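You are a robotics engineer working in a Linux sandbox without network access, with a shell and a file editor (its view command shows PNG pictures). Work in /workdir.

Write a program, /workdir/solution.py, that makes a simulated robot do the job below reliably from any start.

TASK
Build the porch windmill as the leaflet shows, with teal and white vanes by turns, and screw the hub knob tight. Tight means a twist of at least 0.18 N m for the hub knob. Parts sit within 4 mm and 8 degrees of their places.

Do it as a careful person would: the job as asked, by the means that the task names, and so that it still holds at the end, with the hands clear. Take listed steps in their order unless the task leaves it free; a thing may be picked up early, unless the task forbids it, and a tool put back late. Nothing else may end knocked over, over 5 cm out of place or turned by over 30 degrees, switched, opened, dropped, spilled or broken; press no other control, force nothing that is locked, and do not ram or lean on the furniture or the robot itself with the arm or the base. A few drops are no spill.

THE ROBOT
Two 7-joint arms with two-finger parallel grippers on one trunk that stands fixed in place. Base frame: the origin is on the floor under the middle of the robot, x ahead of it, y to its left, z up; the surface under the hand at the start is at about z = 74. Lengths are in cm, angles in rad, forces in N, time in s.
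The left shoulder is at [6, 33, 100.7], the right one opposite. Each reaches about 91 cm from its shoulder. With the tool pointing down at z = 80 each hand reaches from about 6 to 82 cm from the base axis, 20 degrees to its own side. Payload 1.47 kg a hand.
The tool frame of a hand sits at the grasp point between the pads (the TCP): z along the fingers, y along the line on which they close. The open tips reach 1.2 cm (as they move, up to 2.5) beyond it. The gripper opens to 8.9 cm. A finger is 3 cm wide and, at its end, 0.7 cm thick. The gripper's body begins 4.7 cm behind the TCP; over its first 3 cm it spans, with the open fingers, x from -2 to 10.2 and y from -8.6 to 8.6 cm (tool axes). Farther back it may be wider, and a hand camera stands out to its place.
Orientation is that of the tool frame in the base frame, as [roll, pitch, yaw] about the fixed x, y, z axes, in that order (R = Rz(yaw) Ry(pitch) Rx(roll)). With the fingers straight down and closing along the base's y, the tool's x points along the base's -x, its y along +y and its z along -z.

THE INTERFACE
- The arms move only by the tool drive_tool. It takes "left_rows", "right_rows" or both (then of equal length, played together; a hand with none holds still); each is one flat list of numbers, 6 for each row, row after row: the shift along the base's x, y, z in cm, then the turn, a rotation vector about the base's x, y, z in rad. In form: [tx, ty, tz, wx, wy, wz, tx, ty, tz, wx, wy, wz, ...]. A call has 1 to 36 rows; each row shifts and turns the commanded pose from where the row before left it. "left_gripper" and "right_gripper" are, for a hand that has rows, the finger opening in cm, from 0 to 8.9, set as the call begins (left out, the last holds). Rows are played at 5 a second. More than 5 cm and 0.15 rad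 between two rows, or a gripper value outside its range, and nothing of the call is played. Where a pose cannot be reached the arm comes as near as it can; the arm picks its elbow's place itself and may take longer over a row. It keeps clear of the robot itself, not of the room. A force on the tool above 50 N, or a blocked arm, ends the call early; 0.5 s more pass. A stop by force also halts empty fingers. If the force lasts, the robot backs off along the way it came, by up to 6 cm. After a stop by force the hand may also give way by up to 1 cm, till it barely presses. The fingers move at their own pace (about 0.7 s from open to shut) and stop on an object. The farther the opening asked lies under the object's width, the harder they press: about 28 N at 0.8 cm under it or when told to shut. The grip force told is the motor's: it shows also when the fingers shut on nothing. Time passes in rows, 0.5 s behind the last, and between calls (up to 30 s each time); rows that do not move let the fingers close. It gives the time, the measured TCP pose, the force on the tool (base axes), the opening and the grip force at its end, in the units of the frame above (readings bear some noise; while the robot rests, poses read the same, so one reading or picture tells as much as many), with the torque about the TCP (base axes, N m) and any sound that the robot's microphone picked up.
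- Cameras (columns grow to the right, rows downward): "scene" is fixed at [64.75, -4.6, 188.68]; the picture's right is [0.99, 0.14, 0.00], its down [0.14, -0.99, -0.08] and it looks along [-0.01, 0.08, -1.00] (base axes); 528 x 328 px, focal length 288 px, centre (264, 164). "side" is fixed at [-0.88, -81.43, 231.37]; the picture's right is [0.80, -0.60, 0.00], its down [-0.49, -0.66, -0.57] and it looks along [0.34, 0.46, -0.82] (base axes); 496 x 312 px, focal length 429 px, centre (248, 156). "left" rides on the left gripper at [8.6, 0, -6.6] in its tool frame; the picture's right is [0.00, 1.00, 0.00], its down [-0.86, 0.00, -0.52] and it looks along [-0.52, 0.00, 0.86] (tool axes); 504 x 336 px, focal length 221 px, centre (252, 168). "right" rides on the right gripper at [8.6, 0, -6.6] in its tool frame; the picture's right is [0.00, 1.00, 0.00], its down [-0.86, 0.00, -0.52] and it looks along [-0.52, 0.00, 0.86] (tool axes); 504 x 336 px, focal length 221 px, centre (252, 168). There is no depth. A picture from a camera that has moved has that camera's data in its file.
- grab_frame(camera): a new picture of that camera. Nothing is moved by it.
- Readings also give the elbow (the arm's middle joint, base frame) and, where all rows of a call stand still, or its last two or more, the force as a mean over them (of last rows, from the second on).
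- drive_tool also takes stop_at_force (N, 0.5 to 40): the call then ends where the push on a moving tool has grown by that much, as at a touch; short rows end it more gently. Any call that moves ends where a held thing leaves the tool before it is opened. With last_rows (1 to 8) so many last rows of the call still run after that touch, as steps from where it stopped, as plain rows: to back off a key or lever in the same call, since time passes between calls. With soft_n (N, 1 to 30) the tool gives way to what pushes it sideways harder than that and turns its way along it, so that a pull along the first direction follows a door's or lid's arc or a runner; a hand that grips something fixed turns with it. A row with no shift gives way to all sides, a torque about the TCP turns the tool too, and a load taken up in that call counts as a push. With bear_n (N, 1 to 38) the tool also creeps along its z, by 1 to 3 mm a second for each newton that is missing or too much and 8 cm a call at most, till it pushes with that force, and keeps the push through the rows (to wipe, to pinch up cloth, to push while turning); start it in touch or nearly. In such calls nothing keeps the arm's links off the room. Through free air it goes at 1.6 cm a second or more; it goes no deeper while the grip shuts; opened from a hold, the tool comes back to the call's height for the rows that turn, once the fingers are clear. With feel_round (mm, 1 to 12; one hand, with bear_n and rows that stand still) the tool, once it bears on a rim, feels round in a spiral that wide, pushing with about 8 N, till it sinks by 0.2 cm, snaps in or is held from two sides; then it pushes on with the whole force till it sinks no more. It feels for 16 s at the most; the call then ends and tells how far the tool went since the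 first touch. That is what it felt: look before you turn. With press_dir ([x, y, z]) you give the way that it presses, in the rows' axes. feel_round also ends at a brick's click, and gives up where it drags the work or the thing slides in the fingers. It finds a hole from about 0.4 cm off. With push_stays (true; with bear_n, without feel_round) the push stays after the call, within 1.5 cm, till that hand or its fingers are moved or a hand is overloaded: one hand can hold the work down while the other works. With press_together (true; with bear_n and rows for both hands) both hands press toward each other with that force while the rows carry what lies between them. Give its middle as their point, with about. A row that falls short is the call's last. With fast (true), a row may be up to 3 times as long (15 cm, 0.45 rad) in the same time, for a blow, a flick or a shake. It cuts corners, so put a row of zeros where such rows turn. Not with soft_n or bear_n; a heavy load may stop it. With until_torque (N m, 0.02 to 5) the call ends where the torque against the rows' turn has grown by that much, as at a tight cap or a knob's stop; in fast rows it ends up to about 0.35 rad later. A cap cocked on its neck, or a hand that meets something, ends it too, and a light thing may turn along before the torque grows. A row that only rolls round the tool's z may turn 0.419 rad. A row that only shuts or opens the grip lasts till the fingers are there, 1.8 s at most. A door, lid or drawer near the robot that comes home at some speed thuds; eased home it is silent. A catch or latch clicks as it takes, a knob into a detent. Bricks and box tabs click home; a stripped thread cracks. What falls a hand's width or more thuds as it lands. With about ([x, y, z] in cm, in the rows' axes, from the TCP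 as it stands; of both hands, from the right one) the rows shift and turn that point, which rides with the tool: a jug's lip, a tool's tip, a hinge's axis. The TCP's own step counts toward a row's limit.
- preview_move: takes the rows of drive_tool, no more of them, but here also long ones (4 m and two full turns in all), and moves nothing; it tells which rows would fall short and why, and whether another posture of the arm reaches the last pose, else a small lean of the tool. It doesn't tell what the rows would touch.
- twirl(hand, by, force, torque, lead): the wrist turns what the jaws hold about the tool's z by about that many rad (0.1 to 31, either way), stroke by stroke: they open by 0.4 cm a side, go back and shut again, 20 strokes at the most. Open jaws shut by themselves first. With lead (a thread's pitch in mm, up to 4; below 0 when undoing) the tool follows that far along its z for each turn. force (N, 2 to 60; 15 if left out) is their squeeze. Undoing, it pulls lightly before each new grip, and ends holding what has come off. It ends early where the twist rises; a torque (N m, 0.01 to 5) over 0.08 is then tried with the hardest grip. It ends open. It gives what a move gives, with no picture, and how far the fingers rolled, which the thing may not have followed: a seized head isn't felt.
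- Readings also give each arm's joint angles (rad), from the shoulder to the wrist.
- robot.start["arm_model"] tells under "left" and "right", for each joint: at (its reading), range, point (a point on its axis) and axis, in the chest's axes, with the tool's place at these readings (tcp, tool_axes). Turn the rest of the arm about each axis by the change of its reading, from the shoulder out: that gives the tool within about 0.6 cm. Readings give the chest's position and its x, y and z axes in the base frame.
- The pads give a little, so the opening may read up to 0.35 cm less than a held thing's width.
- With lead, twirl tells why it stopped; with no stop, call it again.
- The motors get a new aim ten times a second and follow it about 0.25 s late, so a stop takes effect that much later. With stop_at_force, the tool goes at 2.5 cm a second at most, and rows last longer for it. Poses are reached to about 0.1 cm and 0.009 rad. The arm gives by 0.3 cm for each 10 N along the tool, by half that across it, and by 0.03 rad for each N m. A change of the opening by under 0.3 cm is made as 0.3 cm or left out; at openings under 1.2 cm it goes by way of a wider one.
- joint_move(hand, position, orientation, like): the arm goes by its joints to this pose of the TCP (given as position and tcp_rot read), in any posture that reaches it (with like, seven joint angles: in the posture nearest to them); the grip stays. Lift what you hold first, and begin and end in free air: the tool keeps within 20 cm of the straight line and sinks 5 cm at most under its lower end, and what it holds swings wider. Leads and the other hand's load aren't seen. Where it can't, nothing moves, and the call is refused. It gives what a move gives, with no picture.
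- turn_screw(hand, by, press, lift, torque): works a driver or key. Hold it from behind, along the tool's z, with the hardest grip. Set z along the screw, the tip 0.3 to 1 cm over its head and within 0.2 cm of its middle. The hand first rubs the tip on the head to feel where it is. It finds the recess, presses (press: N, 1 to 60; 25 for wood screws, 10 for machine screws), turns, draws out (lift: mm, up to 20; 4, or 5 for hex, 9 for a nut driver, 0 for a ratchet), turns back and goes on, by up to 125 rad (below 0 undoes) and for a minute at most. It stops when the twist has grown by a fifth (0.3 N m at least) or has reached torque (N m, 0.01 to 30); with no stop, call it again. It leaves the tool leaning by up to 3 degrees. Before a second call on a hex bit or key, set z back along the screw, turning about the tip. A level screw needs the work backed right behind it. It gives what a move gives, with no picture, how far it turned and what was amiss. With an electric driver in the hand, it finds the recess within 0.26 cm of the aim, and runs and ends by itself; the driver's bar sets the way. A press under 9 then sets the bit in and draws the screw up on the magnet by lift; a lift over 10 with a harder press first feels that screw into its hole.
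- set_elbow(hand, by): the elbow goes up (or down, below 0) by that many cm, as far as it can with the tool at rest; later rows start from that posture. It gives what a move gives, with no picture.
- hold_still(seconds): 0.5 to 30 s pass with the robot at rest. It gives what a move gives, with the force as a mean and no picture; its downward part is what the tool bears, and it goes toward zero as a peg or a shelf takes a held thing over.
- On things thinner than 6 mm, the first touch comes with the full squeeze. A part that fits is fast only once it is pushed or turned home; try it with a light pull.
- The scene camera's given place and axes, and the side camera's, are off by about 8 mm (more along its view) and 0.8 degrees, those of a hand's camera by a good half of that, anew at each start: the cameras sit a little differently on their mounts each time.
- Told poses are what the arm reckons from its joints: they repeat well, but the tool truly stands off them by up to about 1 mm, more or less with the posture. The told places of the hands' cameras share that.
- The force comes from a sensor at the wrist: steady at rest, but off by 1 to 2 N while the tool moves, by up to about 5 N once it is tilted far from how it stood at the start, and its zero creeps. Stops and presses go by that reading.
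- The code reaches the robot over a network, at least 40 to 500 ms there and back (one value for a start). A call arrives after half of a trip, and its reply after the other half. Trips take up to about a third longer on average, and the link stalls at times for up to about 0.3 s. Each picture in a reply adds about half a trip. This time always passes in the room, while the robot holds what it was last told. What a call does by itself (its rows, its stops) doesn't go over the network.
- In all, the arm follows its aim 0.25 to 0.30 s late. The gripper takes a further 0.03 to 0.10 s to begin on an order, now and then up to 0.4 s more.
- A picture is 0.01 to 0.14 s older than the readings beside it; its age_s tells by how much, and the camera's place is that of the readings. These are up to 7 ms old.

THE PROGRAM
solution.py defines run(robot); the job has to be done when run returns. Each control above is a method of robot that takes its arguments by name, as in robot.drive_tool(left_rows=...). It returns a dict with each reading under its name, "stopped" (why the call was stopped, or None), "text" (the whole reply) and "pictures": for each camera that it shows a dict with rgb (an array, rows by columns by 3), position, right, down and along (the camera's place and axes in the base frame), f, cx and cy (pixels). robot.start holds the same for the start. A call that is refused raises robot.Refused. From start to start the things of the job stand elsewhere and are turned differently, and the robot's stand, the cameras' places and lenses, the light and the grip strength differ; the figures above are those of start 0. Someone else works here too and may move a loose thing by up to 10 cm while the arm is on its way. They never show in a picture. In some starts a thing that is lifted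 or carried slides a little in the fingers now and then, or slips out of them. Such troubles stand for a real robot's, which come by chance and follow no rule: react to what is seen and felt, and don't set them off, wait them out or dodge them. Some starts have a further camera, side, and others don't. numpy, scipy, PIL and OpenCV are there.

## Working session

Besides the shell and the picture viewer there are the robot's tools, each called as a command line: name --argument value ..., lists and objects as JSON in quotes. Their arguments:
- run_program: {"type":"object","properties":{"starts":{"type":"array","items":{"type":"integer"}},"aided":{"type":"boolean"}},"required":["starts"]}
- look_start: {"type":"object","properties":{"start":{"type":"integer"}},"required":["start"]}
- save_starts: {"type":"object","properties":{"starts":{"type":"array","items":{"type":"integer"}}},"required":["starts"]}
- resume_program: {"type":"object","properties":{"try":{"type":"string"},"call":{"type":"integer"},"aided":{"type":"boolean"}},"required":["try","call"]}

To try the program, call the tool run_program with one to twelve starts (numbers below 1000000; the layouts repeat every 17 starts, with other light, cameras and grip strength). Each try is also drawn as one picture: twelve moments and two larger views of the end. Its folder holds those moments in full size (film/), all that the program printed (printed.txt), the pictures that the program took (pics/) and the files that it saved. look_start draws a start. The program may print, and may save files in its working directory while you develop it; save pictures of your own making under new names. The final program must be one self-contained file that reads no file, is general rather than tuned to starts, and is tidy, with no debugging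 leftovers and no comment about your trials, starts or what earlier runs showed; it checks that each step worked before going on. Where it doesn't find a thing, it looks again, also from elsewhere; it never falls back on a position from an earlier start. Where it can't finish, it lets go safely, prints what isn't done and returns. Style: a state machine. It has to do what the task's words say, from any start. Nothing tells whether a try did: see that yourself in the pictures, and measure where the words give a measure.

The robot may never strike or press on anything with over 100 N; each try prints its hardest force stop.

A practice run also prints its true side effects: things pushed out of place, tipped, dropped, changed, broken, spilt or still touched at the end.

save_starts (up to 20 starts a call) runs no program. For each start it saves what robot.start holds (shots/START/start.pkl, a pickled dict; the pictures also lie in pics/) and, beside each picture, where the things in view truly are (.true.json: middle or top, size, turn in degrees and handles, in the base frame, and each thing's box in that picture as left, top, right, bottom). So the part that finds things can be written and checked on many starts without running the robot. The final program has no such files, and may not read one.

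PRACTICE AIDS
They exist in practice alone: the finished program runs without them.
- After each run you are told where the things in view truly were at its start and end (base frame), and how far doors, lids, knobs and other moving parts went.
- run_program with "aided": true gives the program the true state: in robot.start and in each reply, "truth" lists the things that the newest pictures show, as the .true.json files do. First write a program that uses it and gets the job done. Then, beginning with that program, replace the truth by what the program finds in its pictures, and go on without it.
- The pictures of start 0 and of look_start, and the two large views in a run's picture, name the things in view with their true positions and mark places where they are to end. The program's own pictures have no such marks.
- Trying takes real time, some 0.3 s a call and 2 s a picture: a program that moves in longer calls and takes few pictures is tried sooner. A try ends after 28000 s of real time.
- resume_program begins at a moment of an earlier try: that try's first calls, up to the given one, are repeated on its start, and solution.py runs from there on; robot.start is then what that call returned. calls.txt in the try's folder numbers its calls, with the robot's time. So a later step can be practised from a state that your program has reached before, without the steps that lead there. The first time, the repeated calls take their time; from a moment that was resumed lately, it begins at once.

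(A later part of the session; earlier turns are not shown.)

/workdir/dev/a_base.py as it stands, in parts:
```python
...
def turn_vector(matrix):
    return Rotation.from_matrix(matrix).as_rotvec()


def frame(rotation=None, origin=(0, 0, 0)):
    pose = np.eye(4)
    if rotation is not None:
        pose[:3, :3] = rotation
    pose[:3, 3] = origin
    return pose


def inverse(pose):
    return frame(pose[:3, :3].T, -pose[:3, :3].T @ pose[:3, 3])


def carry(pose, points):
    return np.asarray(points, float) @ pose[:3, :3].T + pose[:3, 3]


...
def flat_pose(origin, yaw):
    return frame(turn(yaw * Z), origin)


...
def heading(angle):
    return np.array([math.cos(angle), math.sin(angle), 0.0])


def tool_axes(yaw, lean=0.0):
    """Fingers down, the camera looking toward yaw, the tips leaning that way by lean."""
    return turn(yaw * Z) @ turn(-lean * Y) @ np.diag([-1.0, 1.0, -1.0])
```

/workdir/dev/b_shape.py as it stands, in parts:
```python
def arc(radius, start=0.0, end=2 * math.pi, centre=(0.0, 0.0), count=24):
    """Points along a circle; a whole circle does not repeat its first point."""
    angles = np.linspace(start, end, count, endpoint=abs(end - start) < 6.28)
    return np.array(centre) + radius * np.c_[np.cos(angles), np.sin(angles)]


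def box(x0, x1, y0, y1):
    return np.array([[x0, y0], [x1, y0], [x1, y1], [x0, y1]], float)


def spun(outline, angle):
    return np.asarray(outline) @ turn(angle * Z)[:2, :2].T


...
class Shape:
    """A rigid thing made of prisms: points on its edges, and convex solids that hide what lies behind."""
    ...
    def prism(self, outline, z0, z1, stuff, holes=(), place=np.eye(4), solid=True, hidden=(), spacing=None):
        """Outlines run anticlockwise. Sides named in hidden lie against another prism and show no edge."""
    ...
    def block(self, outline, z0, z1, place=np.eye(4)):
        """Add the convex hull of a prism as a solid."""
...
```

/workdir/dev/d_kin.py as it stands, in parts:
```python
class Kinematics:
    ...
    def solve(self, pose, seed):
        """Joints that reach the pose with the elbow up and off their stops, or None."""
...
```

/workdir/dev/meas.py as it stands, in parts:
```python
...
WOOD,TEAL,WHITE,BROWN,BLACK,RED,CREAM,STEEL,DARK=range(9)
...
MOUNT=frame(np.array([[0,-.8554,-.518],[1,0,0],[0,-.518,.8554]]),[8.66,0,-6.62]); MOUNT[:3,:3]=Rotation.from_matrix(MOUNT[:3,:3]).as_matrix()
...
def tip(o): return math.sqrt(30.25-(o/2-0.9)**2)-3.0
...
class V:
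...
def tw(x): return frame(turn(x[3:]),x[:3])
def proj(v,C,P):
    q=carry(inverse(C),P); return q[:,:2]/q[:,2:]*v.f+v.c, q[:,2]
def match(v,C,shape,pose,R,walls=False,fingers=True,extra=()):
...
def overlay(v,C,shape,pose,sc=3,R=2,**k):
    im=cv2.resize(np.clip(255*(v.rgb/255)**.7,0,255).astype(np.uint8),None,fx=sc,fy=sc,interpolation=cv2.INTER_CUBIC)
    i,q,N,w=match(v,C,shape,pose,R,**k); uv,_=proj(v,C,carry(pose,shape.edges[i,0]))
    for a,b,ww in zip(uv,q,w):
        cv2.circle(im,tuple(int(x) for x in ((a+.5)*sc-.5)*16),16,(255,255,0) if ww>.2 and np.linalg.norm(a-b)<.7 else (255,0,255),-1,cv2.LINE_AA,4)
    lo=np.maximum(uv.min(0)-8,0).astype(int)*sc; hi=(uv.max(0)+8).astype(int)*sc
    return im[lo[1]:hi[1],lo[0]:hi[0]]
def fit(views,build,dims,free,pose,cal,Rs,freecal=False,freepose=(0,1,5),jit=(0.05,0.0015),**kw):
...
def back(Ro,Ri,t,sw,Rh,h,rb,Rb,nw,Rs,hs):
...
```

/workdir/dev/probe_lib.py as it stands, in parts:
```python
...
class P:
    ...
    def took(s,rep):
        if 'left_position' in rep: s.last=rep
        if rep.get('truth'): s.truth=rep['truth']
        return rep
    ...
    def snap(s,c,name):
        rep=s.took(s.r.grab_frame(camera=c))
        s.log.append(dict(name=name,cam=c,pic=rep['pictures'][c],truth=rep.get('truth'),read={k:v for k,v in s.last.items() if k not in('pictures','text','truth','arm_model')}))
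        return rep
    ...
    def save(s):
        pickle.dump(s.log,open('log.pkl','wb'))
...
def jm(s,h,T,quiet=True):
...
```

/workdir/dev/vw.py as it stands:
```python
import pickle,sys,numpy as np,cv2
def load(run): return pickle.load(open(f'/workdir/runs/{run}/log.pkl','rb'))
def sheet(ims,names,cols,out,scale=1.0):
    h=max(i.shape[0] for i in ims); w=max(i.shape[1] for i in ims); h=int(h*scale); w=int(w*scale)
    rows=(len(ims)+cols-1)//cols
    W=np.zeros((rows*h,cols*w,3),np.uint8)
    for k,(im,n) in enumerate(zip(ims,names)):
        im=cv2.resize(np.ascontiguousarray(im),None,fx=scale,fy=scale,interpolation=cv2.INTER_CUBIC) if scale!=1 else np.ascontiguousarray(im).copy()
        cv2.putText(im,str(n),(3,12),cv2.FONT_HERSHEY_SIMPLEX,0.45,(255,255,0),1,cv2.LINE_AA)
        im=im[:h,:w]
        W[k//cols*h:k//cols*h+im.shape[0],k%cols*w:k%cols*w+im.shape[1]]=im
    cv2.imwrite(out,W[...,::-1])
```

View /workdir/tmp/a.png

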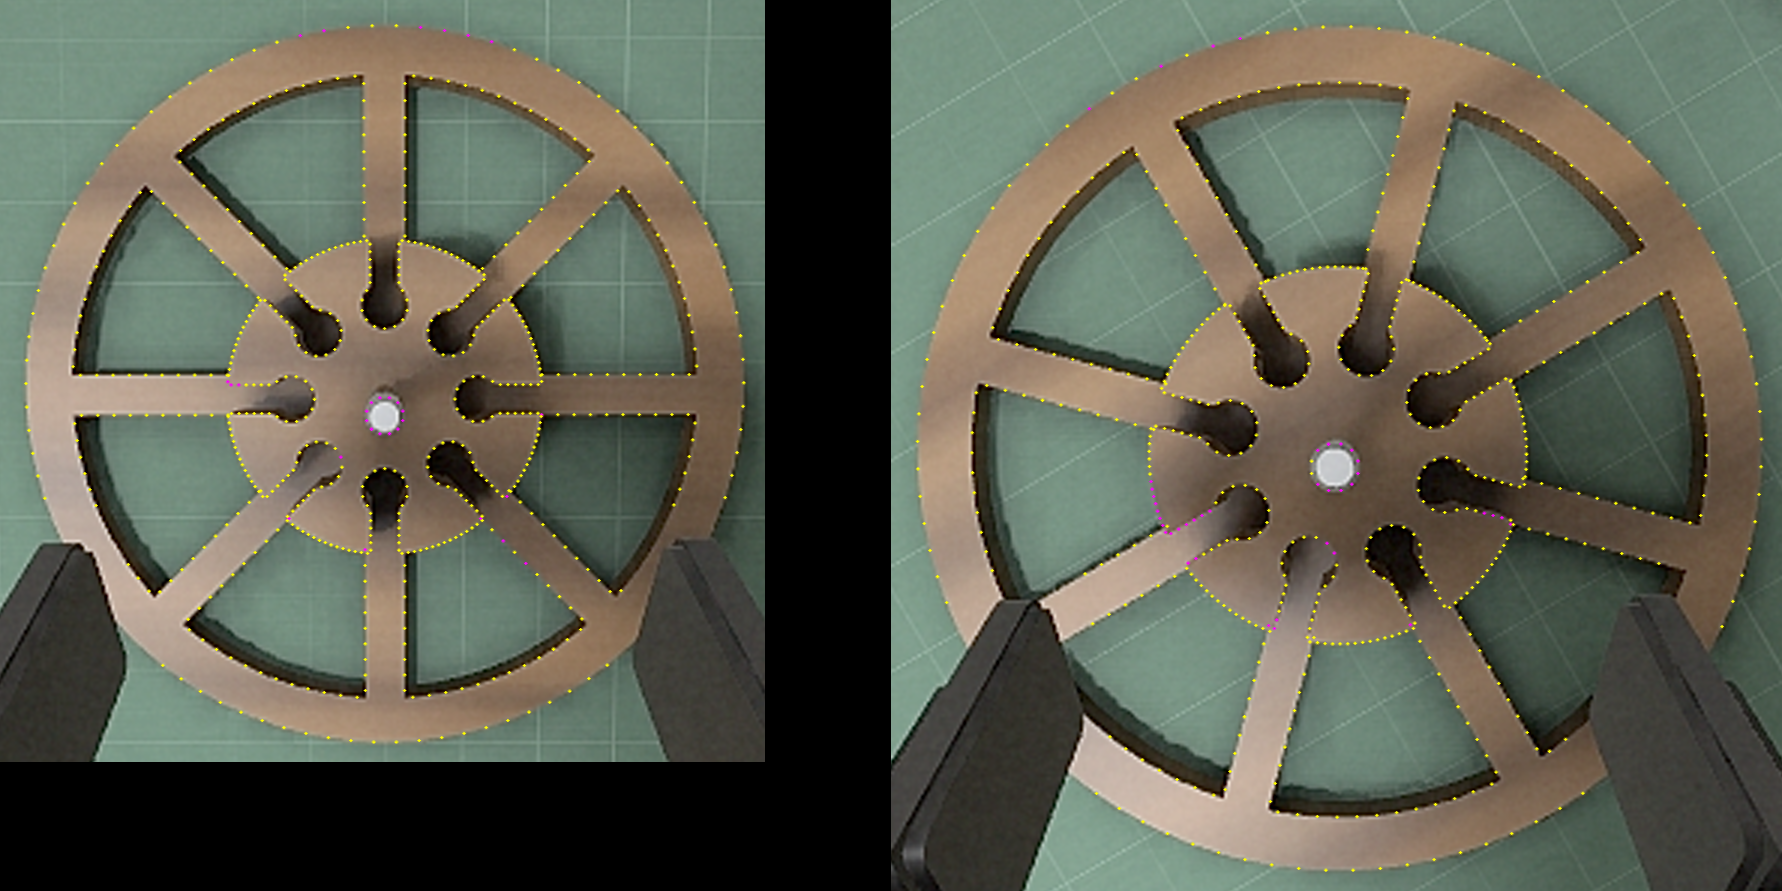

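```bash
cd /workdir; cat >> dev/meas.py <<'E'
def hoop(Ro,Ri,zr,sw,Rp,zp,R2,Rb,zb,Rh):
    s=Shape(.3); holes=[]
    for k in range(8):
        a=(k+.5)*math.pi/4; e=math.asin(sw/Ri); e2=math.asin(sw/R2)
        holes.append(spun(np.r_[arc(Ri,e,math.pi/4-e,count=7),arc(R2,math.pi/4-e2,e2,count=4)],a))
    s.prism(arc(Ro,count=96),zp,zr,DARK,holes,solid=False,spacing=.5)
    s.prism(arc(Rp,count=48),0,zp,DARK,spacing=.5)
    s.prism(arc(Rb,count=36),zr,zb,BLACK,[arc(Rh,count=16)])
    return s
def disc(R,h,Rh): return Shape(.3).prism(arc(R,count=48),0,h,CREAM,[arc(Rh,count=16)])
def star(R,r,h,Rh):
    o=np.array([(R if k%2==0 else r)*heading(k*math.pi/5)[:2] for k in range(10)])
    return Shape(.2).prism(o,0,h,RED,[arc(Rh,count=16)],solid=False).block(arc(r,count=10),0,h)
def knob(Rc,zc,R,zh,Rt,h):
    return Shape(.15).prism(arc(Rc,count=16),0,zc,DARK).prism(arc(R,count=12),zc,zh,DARK).prism(arc(Rt,count=24),zh,h,DARK)
def fingers(o,dz,hw,t1,pw,pz,pt,t2,z2,hw2):
    s=Shape(.2); t=tip(o)+dz
    for k in(1,-1):
        s.prism(box(-hw,hw,*sorted([k*(o/2+pt),k*(o/2+t1)])),t-5.2,t,DARK)
        s.prism(box(-pw,pw,*sorted([k*(o/2),k*(o/2+pt)])),t-5.2,t-pz,DARK)
        s.prism(box(-hw2,hw2,*sorted([k*(o/2+t1),k*(o/2+t2)])),t-5.2,t-z2,DARK)
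    return s
E
cat > dev/m2.py <<'E'
exec(open('/workdir/dev/meas.py').read())
L=[V(e) for e in load('004_start0') if e['cam']!='scene']
cal,d,pose=pickle.load(open('/workdir/tmp/cal.pkl','rb'))
vs=[v for v in L if v.name.startswith('back')]
d['Ro']=10.99; d['Rs']=.33
pose=fit(vs,back,d,['Ri','t','sw','Rh','h','rb','Rb','nw','hs','Rs'],pose,cal,[3,2,2,2,2],freecal=True,jit=(0.03,0.001))
for h in cal: print(h,cal[h][:3,3],np.degrees(turn_vector(cal[h][:3,:3])))
pickle.dump((cal,d,pose),open('/workdir/tmp/cal2.pkl','wb'))
ims=[]
def go(nm,build,d,pose,stages,show,**kw):
    vs=[v for v in L if v.name.startswith(nm)]
    for free,Rs in stages: pose=fit(vs,build,d,free,pose,cal,Rs,jit=(0.02,0.0007),**kw)
    for k in show: v=vs[k]; ims.append(overlay(v,v.told@cal[v.hand]@tw(v.jit),build(**d),pose,sc=3 if nm in('hoop','vane') else 6))
d=dict(Rb=.6,nw=.35,x1=2.1,sw=.6,x2=4.4,h=2.0,hs=2.0,xb=4.4,w0=1.7,x3=11.2,w1=3.2,x4=11.6,th=.3,zc=1.5,pitch=.35,stuff=WHITE)
fr=['Rb','nw','x1','sw','x2','h','hs','xb','w0','x3','w1','x4','zc','pitch']
go('vane',vane,d,flat_pose([50.2,31.8,74.9],0),[([],[8,8,6]),(fr,[8,6,5,4,3,2,2,2])],[1,6,8])
d=dict(Ro=9.25,Ri=8.7,zr=1.2,sw=.2,Rp=4.2,zp=.8,R2=2.8,Rb=1.65,zb=2.4,Rh=.43)
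go('hoop',hoop,d,flat_pose([69.5,-23,74.9],0),[([],[8,6]),(list(d),[6,5,4,3,2,2,2])],[2])
d=dict(R=2.9,h=1.0,Rh=.45)
go('disc',disc,d,flat_pose([80,-37.5,74.9],0),[([],[6]),(list(d),[5,4,3,2,2,2])],[0],freepose=(0,1))
d=dict(R=2.9,r=1.4,h=.9,Rh=.45)
go('star',star,d,flat_pose([67.6,-38.9,74.9],math.radians(178)),[([],[8,6]),(list(d),[5,4,3,2,2,2])],[1])
d=dict(Rc=.75,zc=.6,R=1.35,zh=1.7,Rt=1.0,h=2.1)
go('knob',knob,d,flat_pose([58.1,-39.4,74.9],math.radians(28)),[([],[8,6]),(list(d),[5,4,3,2,2,2])],[0,5])
sheet(ims,['']*len(ims),3,'/workdir/tmp/a.png',0.75)
E
time python3 dev/m2.py
```

```text
n 17705 mean 0.008 mad 0.082 pose [63.448  2.113 74.9  ] [ 0.    -0.    -0.291] {'Ro': 10.99, 'Ri': 9.575, 't': 0.835, 'sw': 0.614, 'Rh': 4.405, 'h': 2.639, 'rb': 2.599, 'Rb': 0.657, 'nw': 0.4, 'Rs': 0.313, 'hs': 7.636}
left [ 0.091 -0.195  0.044] [-0.13   0.046  0.322]
right [-0.397 -0.245 -0.087] [ 0.795 -0.206  0.314]
n 1682 mean 0.405 mad 0.633 pose [50.144 31.909 74.9  ] [-0.    -0.    -0.348] {'Rb': 0.6, 'nw': 0.35, 'x1': 2.1, 'sw': 0.6, 'x2': 4.4, 'h': 2.0, 'hs': 2.0, 'xb': 4.4, 'w0': 1.7, 'x3': 11.2, 'w1': 3.2, 'x4': 11.6, 'th': 0.3, 'zc': 1.5, 'pitch': 0.35, 'stuff': 2.0}
n 1731 mean 0.012 mad 0.115 pose [50.177 31.891 74.9  ] [-0.    -0.    -0.403] {'Rb': 0.607, 'nw': 0.363, 'x1': 2.074, 'sw': 0.64, 'x2': 4.334, 'h': 1.711, 'hs': 1.693, 'xb': 4.399, 'w0': 1.719, 'x3': 11.079, 'w1': 3.399, 'x4': 11.592, 'th': 0.3, 'zc': 1.585, 'pitch': 0.337, 'stuff': 2.0}
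n 2864 mean -0.133 mad 1.036 pose [ 69.474 -22.925  74.9  ] [ 0.    -0.    -0.242] {'Ro': 9.25, 'Ri': 8.7, 'zr': 1.2, 'sw': 0.2, 'Rp': 4.2, 'zp': 0.8, 'R2': 2.8, 'Rb': 1.65, 'zb': 2.4, 'Rh': 0.43}
n 2496 mean -0.009 mad 0.095 pose [ 69.478 -22.914  74.9  ] [ 0.    -0.    -0.295] {'Ro': 9.291, 'Ri': 8.678, 'zr': 1.207, 'sw': 0.212, 'Rp': 4.379, 'zp': 0.946, 'R2': 3.037, 'Rb': 1.806, 'zb': 2.422, 'Rh': 0.449}
n 255 mean 0.198 mad 0.620 pose [ 79.986 -37.48   74.9  ] [ 0. -0.  0.] {'R': 2.9, 'h': 1.0, 'Rh': 0.45}
n 253 mean 0.020 mad 0.070 pose [ 79.963 -37.481  74.9  ] [ 0. -0.  0.] {'R': 2.904, 'h': 1.071, 'Rh': 0.443}
n 804 mean 0.985 mad 0.915 pose [ 67.58  -38.823  74.9  ] [ -0.     -0.    178.079] {'R': 2.9, 'r': 1.4, 'h': 0.9, 'Rh': 0.45}
n 800 mean 0.019 mad 0.094 pose [ 67.578 -38.794  74.9  ] [ -0.     -0.    178.113] {'R': 2.934, 'r': 1.574, 'h': 0.947, 'Rh': 0.431}
n 615 mean 0.549 mad 0.634 pose [ 58.066 -39.349  74.9  ] [ 0.    -0.    27.915] {'Rc': 0.75, 'zc': 0.6, 'R': 1.35, 'zh': 1.7, 'Rt': 1.0, 'h': 2.1}
n 564 mean 0.035 mad 0.226 pose [ 58.071 -39.323  74.9  ] [ 0.   -0.   27.45] {'Rc': 0.804, 'zc': 0.793, 'R': 1.322, 'zh': 1.769, 'Rt': 1.266, 'h': 1.869}
real	0m4.979s
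user	0m4.987s
sys	0m0.251s
```

View /workdir/tmp/a.png

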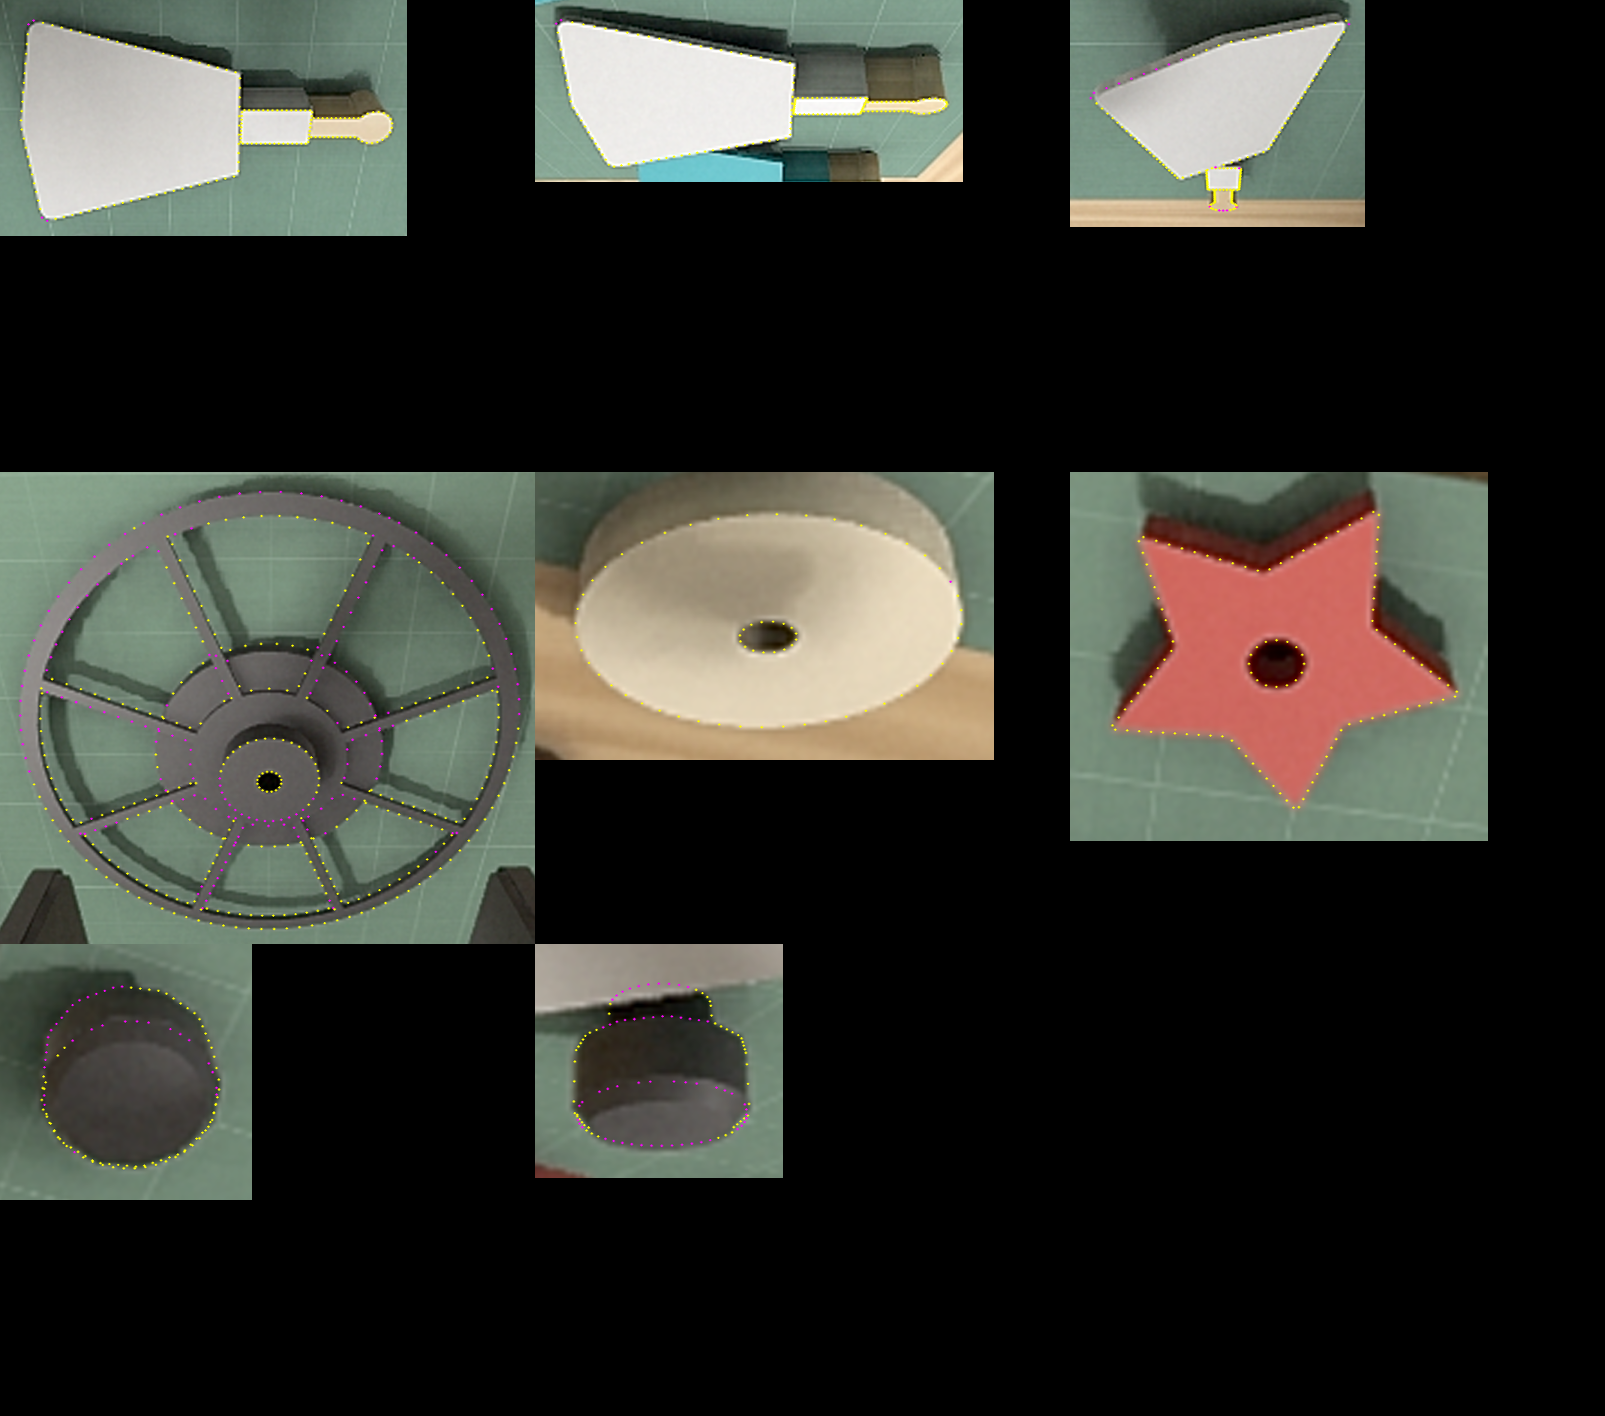

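```bash
cd /workdir
cat > dev/m3.py <<'E'
exec(open('/workdir/dev/meas.py').read())
from scipy.optimize import least_squares
L=[V(e) for e in load('004_start0') if e['name'].startswith('finger')]
cal,_,_=pickle.load(open('/workdir/tmp/cal2.pkl','rb'))
d=dict(dz=0.,hw=1.5,t1=.7,pw=1.5,pz=.1,pt=.2,t2=1.2,z2=2.0,hw2=1.2)
free=list(d)
for R in (6,5,4,3,2,2,2):
    H=np.eye(len(free))*10; b=np.zeros(len(free)); out=[]
    for v in L:
        C=MOUNT@cal[v.hand]
        CACHE['l']=[];CACHE['i']=0; sh=fingers(v.o,**d); dE=[]
        for k in free: CACHE['i']=0; dE.append((fingers(v.o,**{**d,k:d[k]+1e-3}).edges[:,0]-sh.edges[:,0])/1e-3)
        CACHE['l']=None
        i,q,N,w=match(v,C,sh,np.eye(4),R,fingers=False); P=sh.edges[i,0]; uv,z=proj(v,C,P); r=((q-uv)*N).sum(1); Pc=carry(inverse(C),P)
        g=(np.c_[N,-(N*Pc[:,:2]).sum(1)/z]*(v.f/z)[:,None])@C[:3,:3].T
        w=w*(P[:,2]>-2.5)/(1+(r/(.2*R))**2)/.1; J=np.array([(e[i]*g).sum(1) for e in dE]).T
        H+=J.T@(J*w[:,None]); b+=J.T@(w*r); out.append(round(float(np.median(np.abs(r[w>1]))),2))
    x=np.linalg.solve(H,b)
    for k,a in zip(free,x): d[k]+=a
print({k:round(float(x),3) for k,x in d.items()},out)
sheet([overlay(v,MOUNT@cal[v.hand],fingers(v.o,**d),np.eye(4),sc=5,fingers=False)[:,:800] for v in (L[0],L[11],L[14],L[6])],['']*4,2,'/workdir/tmp/a.png',.9)
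E
time python3 dev/m3.py
```

```text
{'dz': -0.172, 'hw': 1.578, 't1': 0.699, 'pw': 1.44, 'pz': -0.041, 'pt': 0.178, 't2': 1.385, 'z2': 1.127, 'hw2': 0.8} [0.24, 0.14, 0.1, 0.11, 0.1, 0.13, 0.15, 0.95, 0.26, 0.22, 0.18, 0.21, 0.13, 0.18, 0.12, 0.21, 0.3, 0.38]
real	0m9.163s
user	0m9.244s
sys	0m0.136s
```

View /workdir/tmp/a.png

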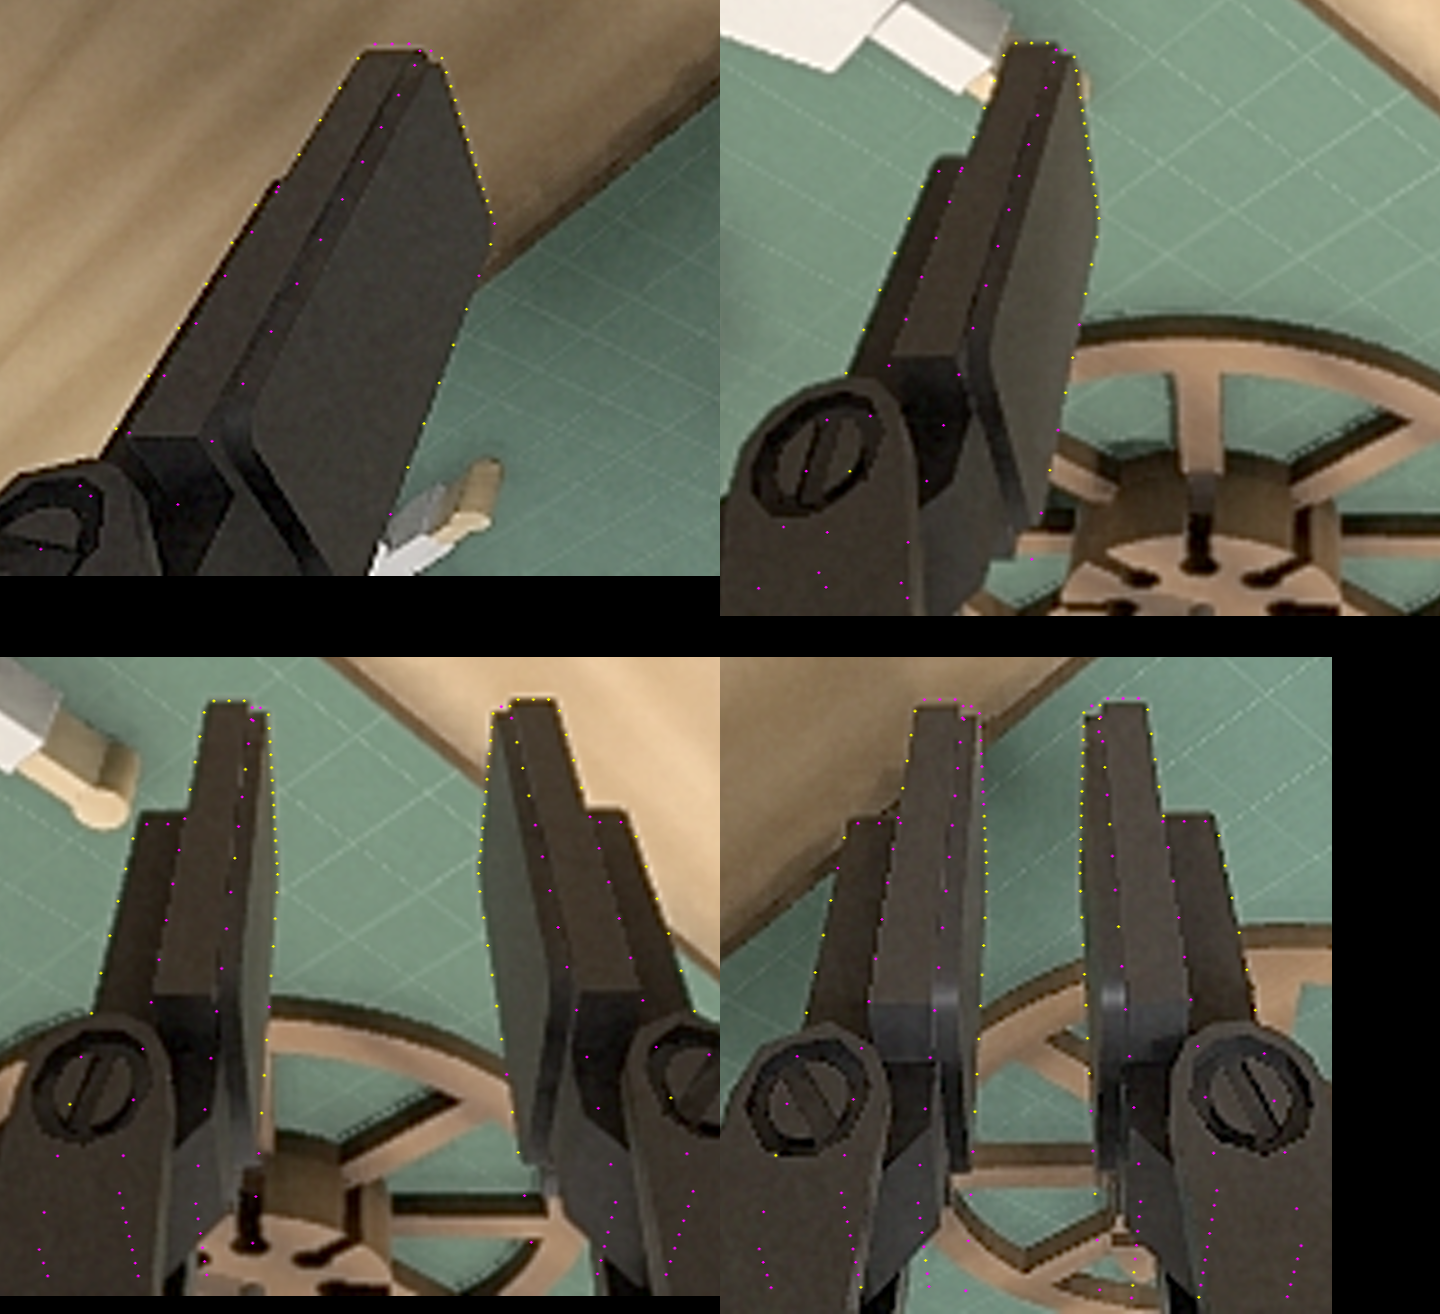

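```bash
cd /workdir
cat > dev/p4.py <<'E'
def run(robot):
    s=P(robot); D=math.radians
    R=tool_axes(math.pi,D(-28))
    ys={'left':[48,28,8],'right':[-8,-28,-48]}
    jm(s,'left',frame(R,[60,48,98])); jm(s,'right',frame(R,[60,-8,98]))
    for k in range(3):
        if k:
            rows=[0,-4,0,0,0,0]*5+[0]*12
            s.took(robot.drive_tool(left_rows=rows,right_rows=rows))
        s.snap('left',f'l{k}'); s.snap('right',f'r{k}')
    s.snap('scene','scene')
    s.save()
E
cat dev/a_base.py dev/d_kin.py dev/probe_lib.py dev/p4.py > solution.py
```

```text
(no output)
```

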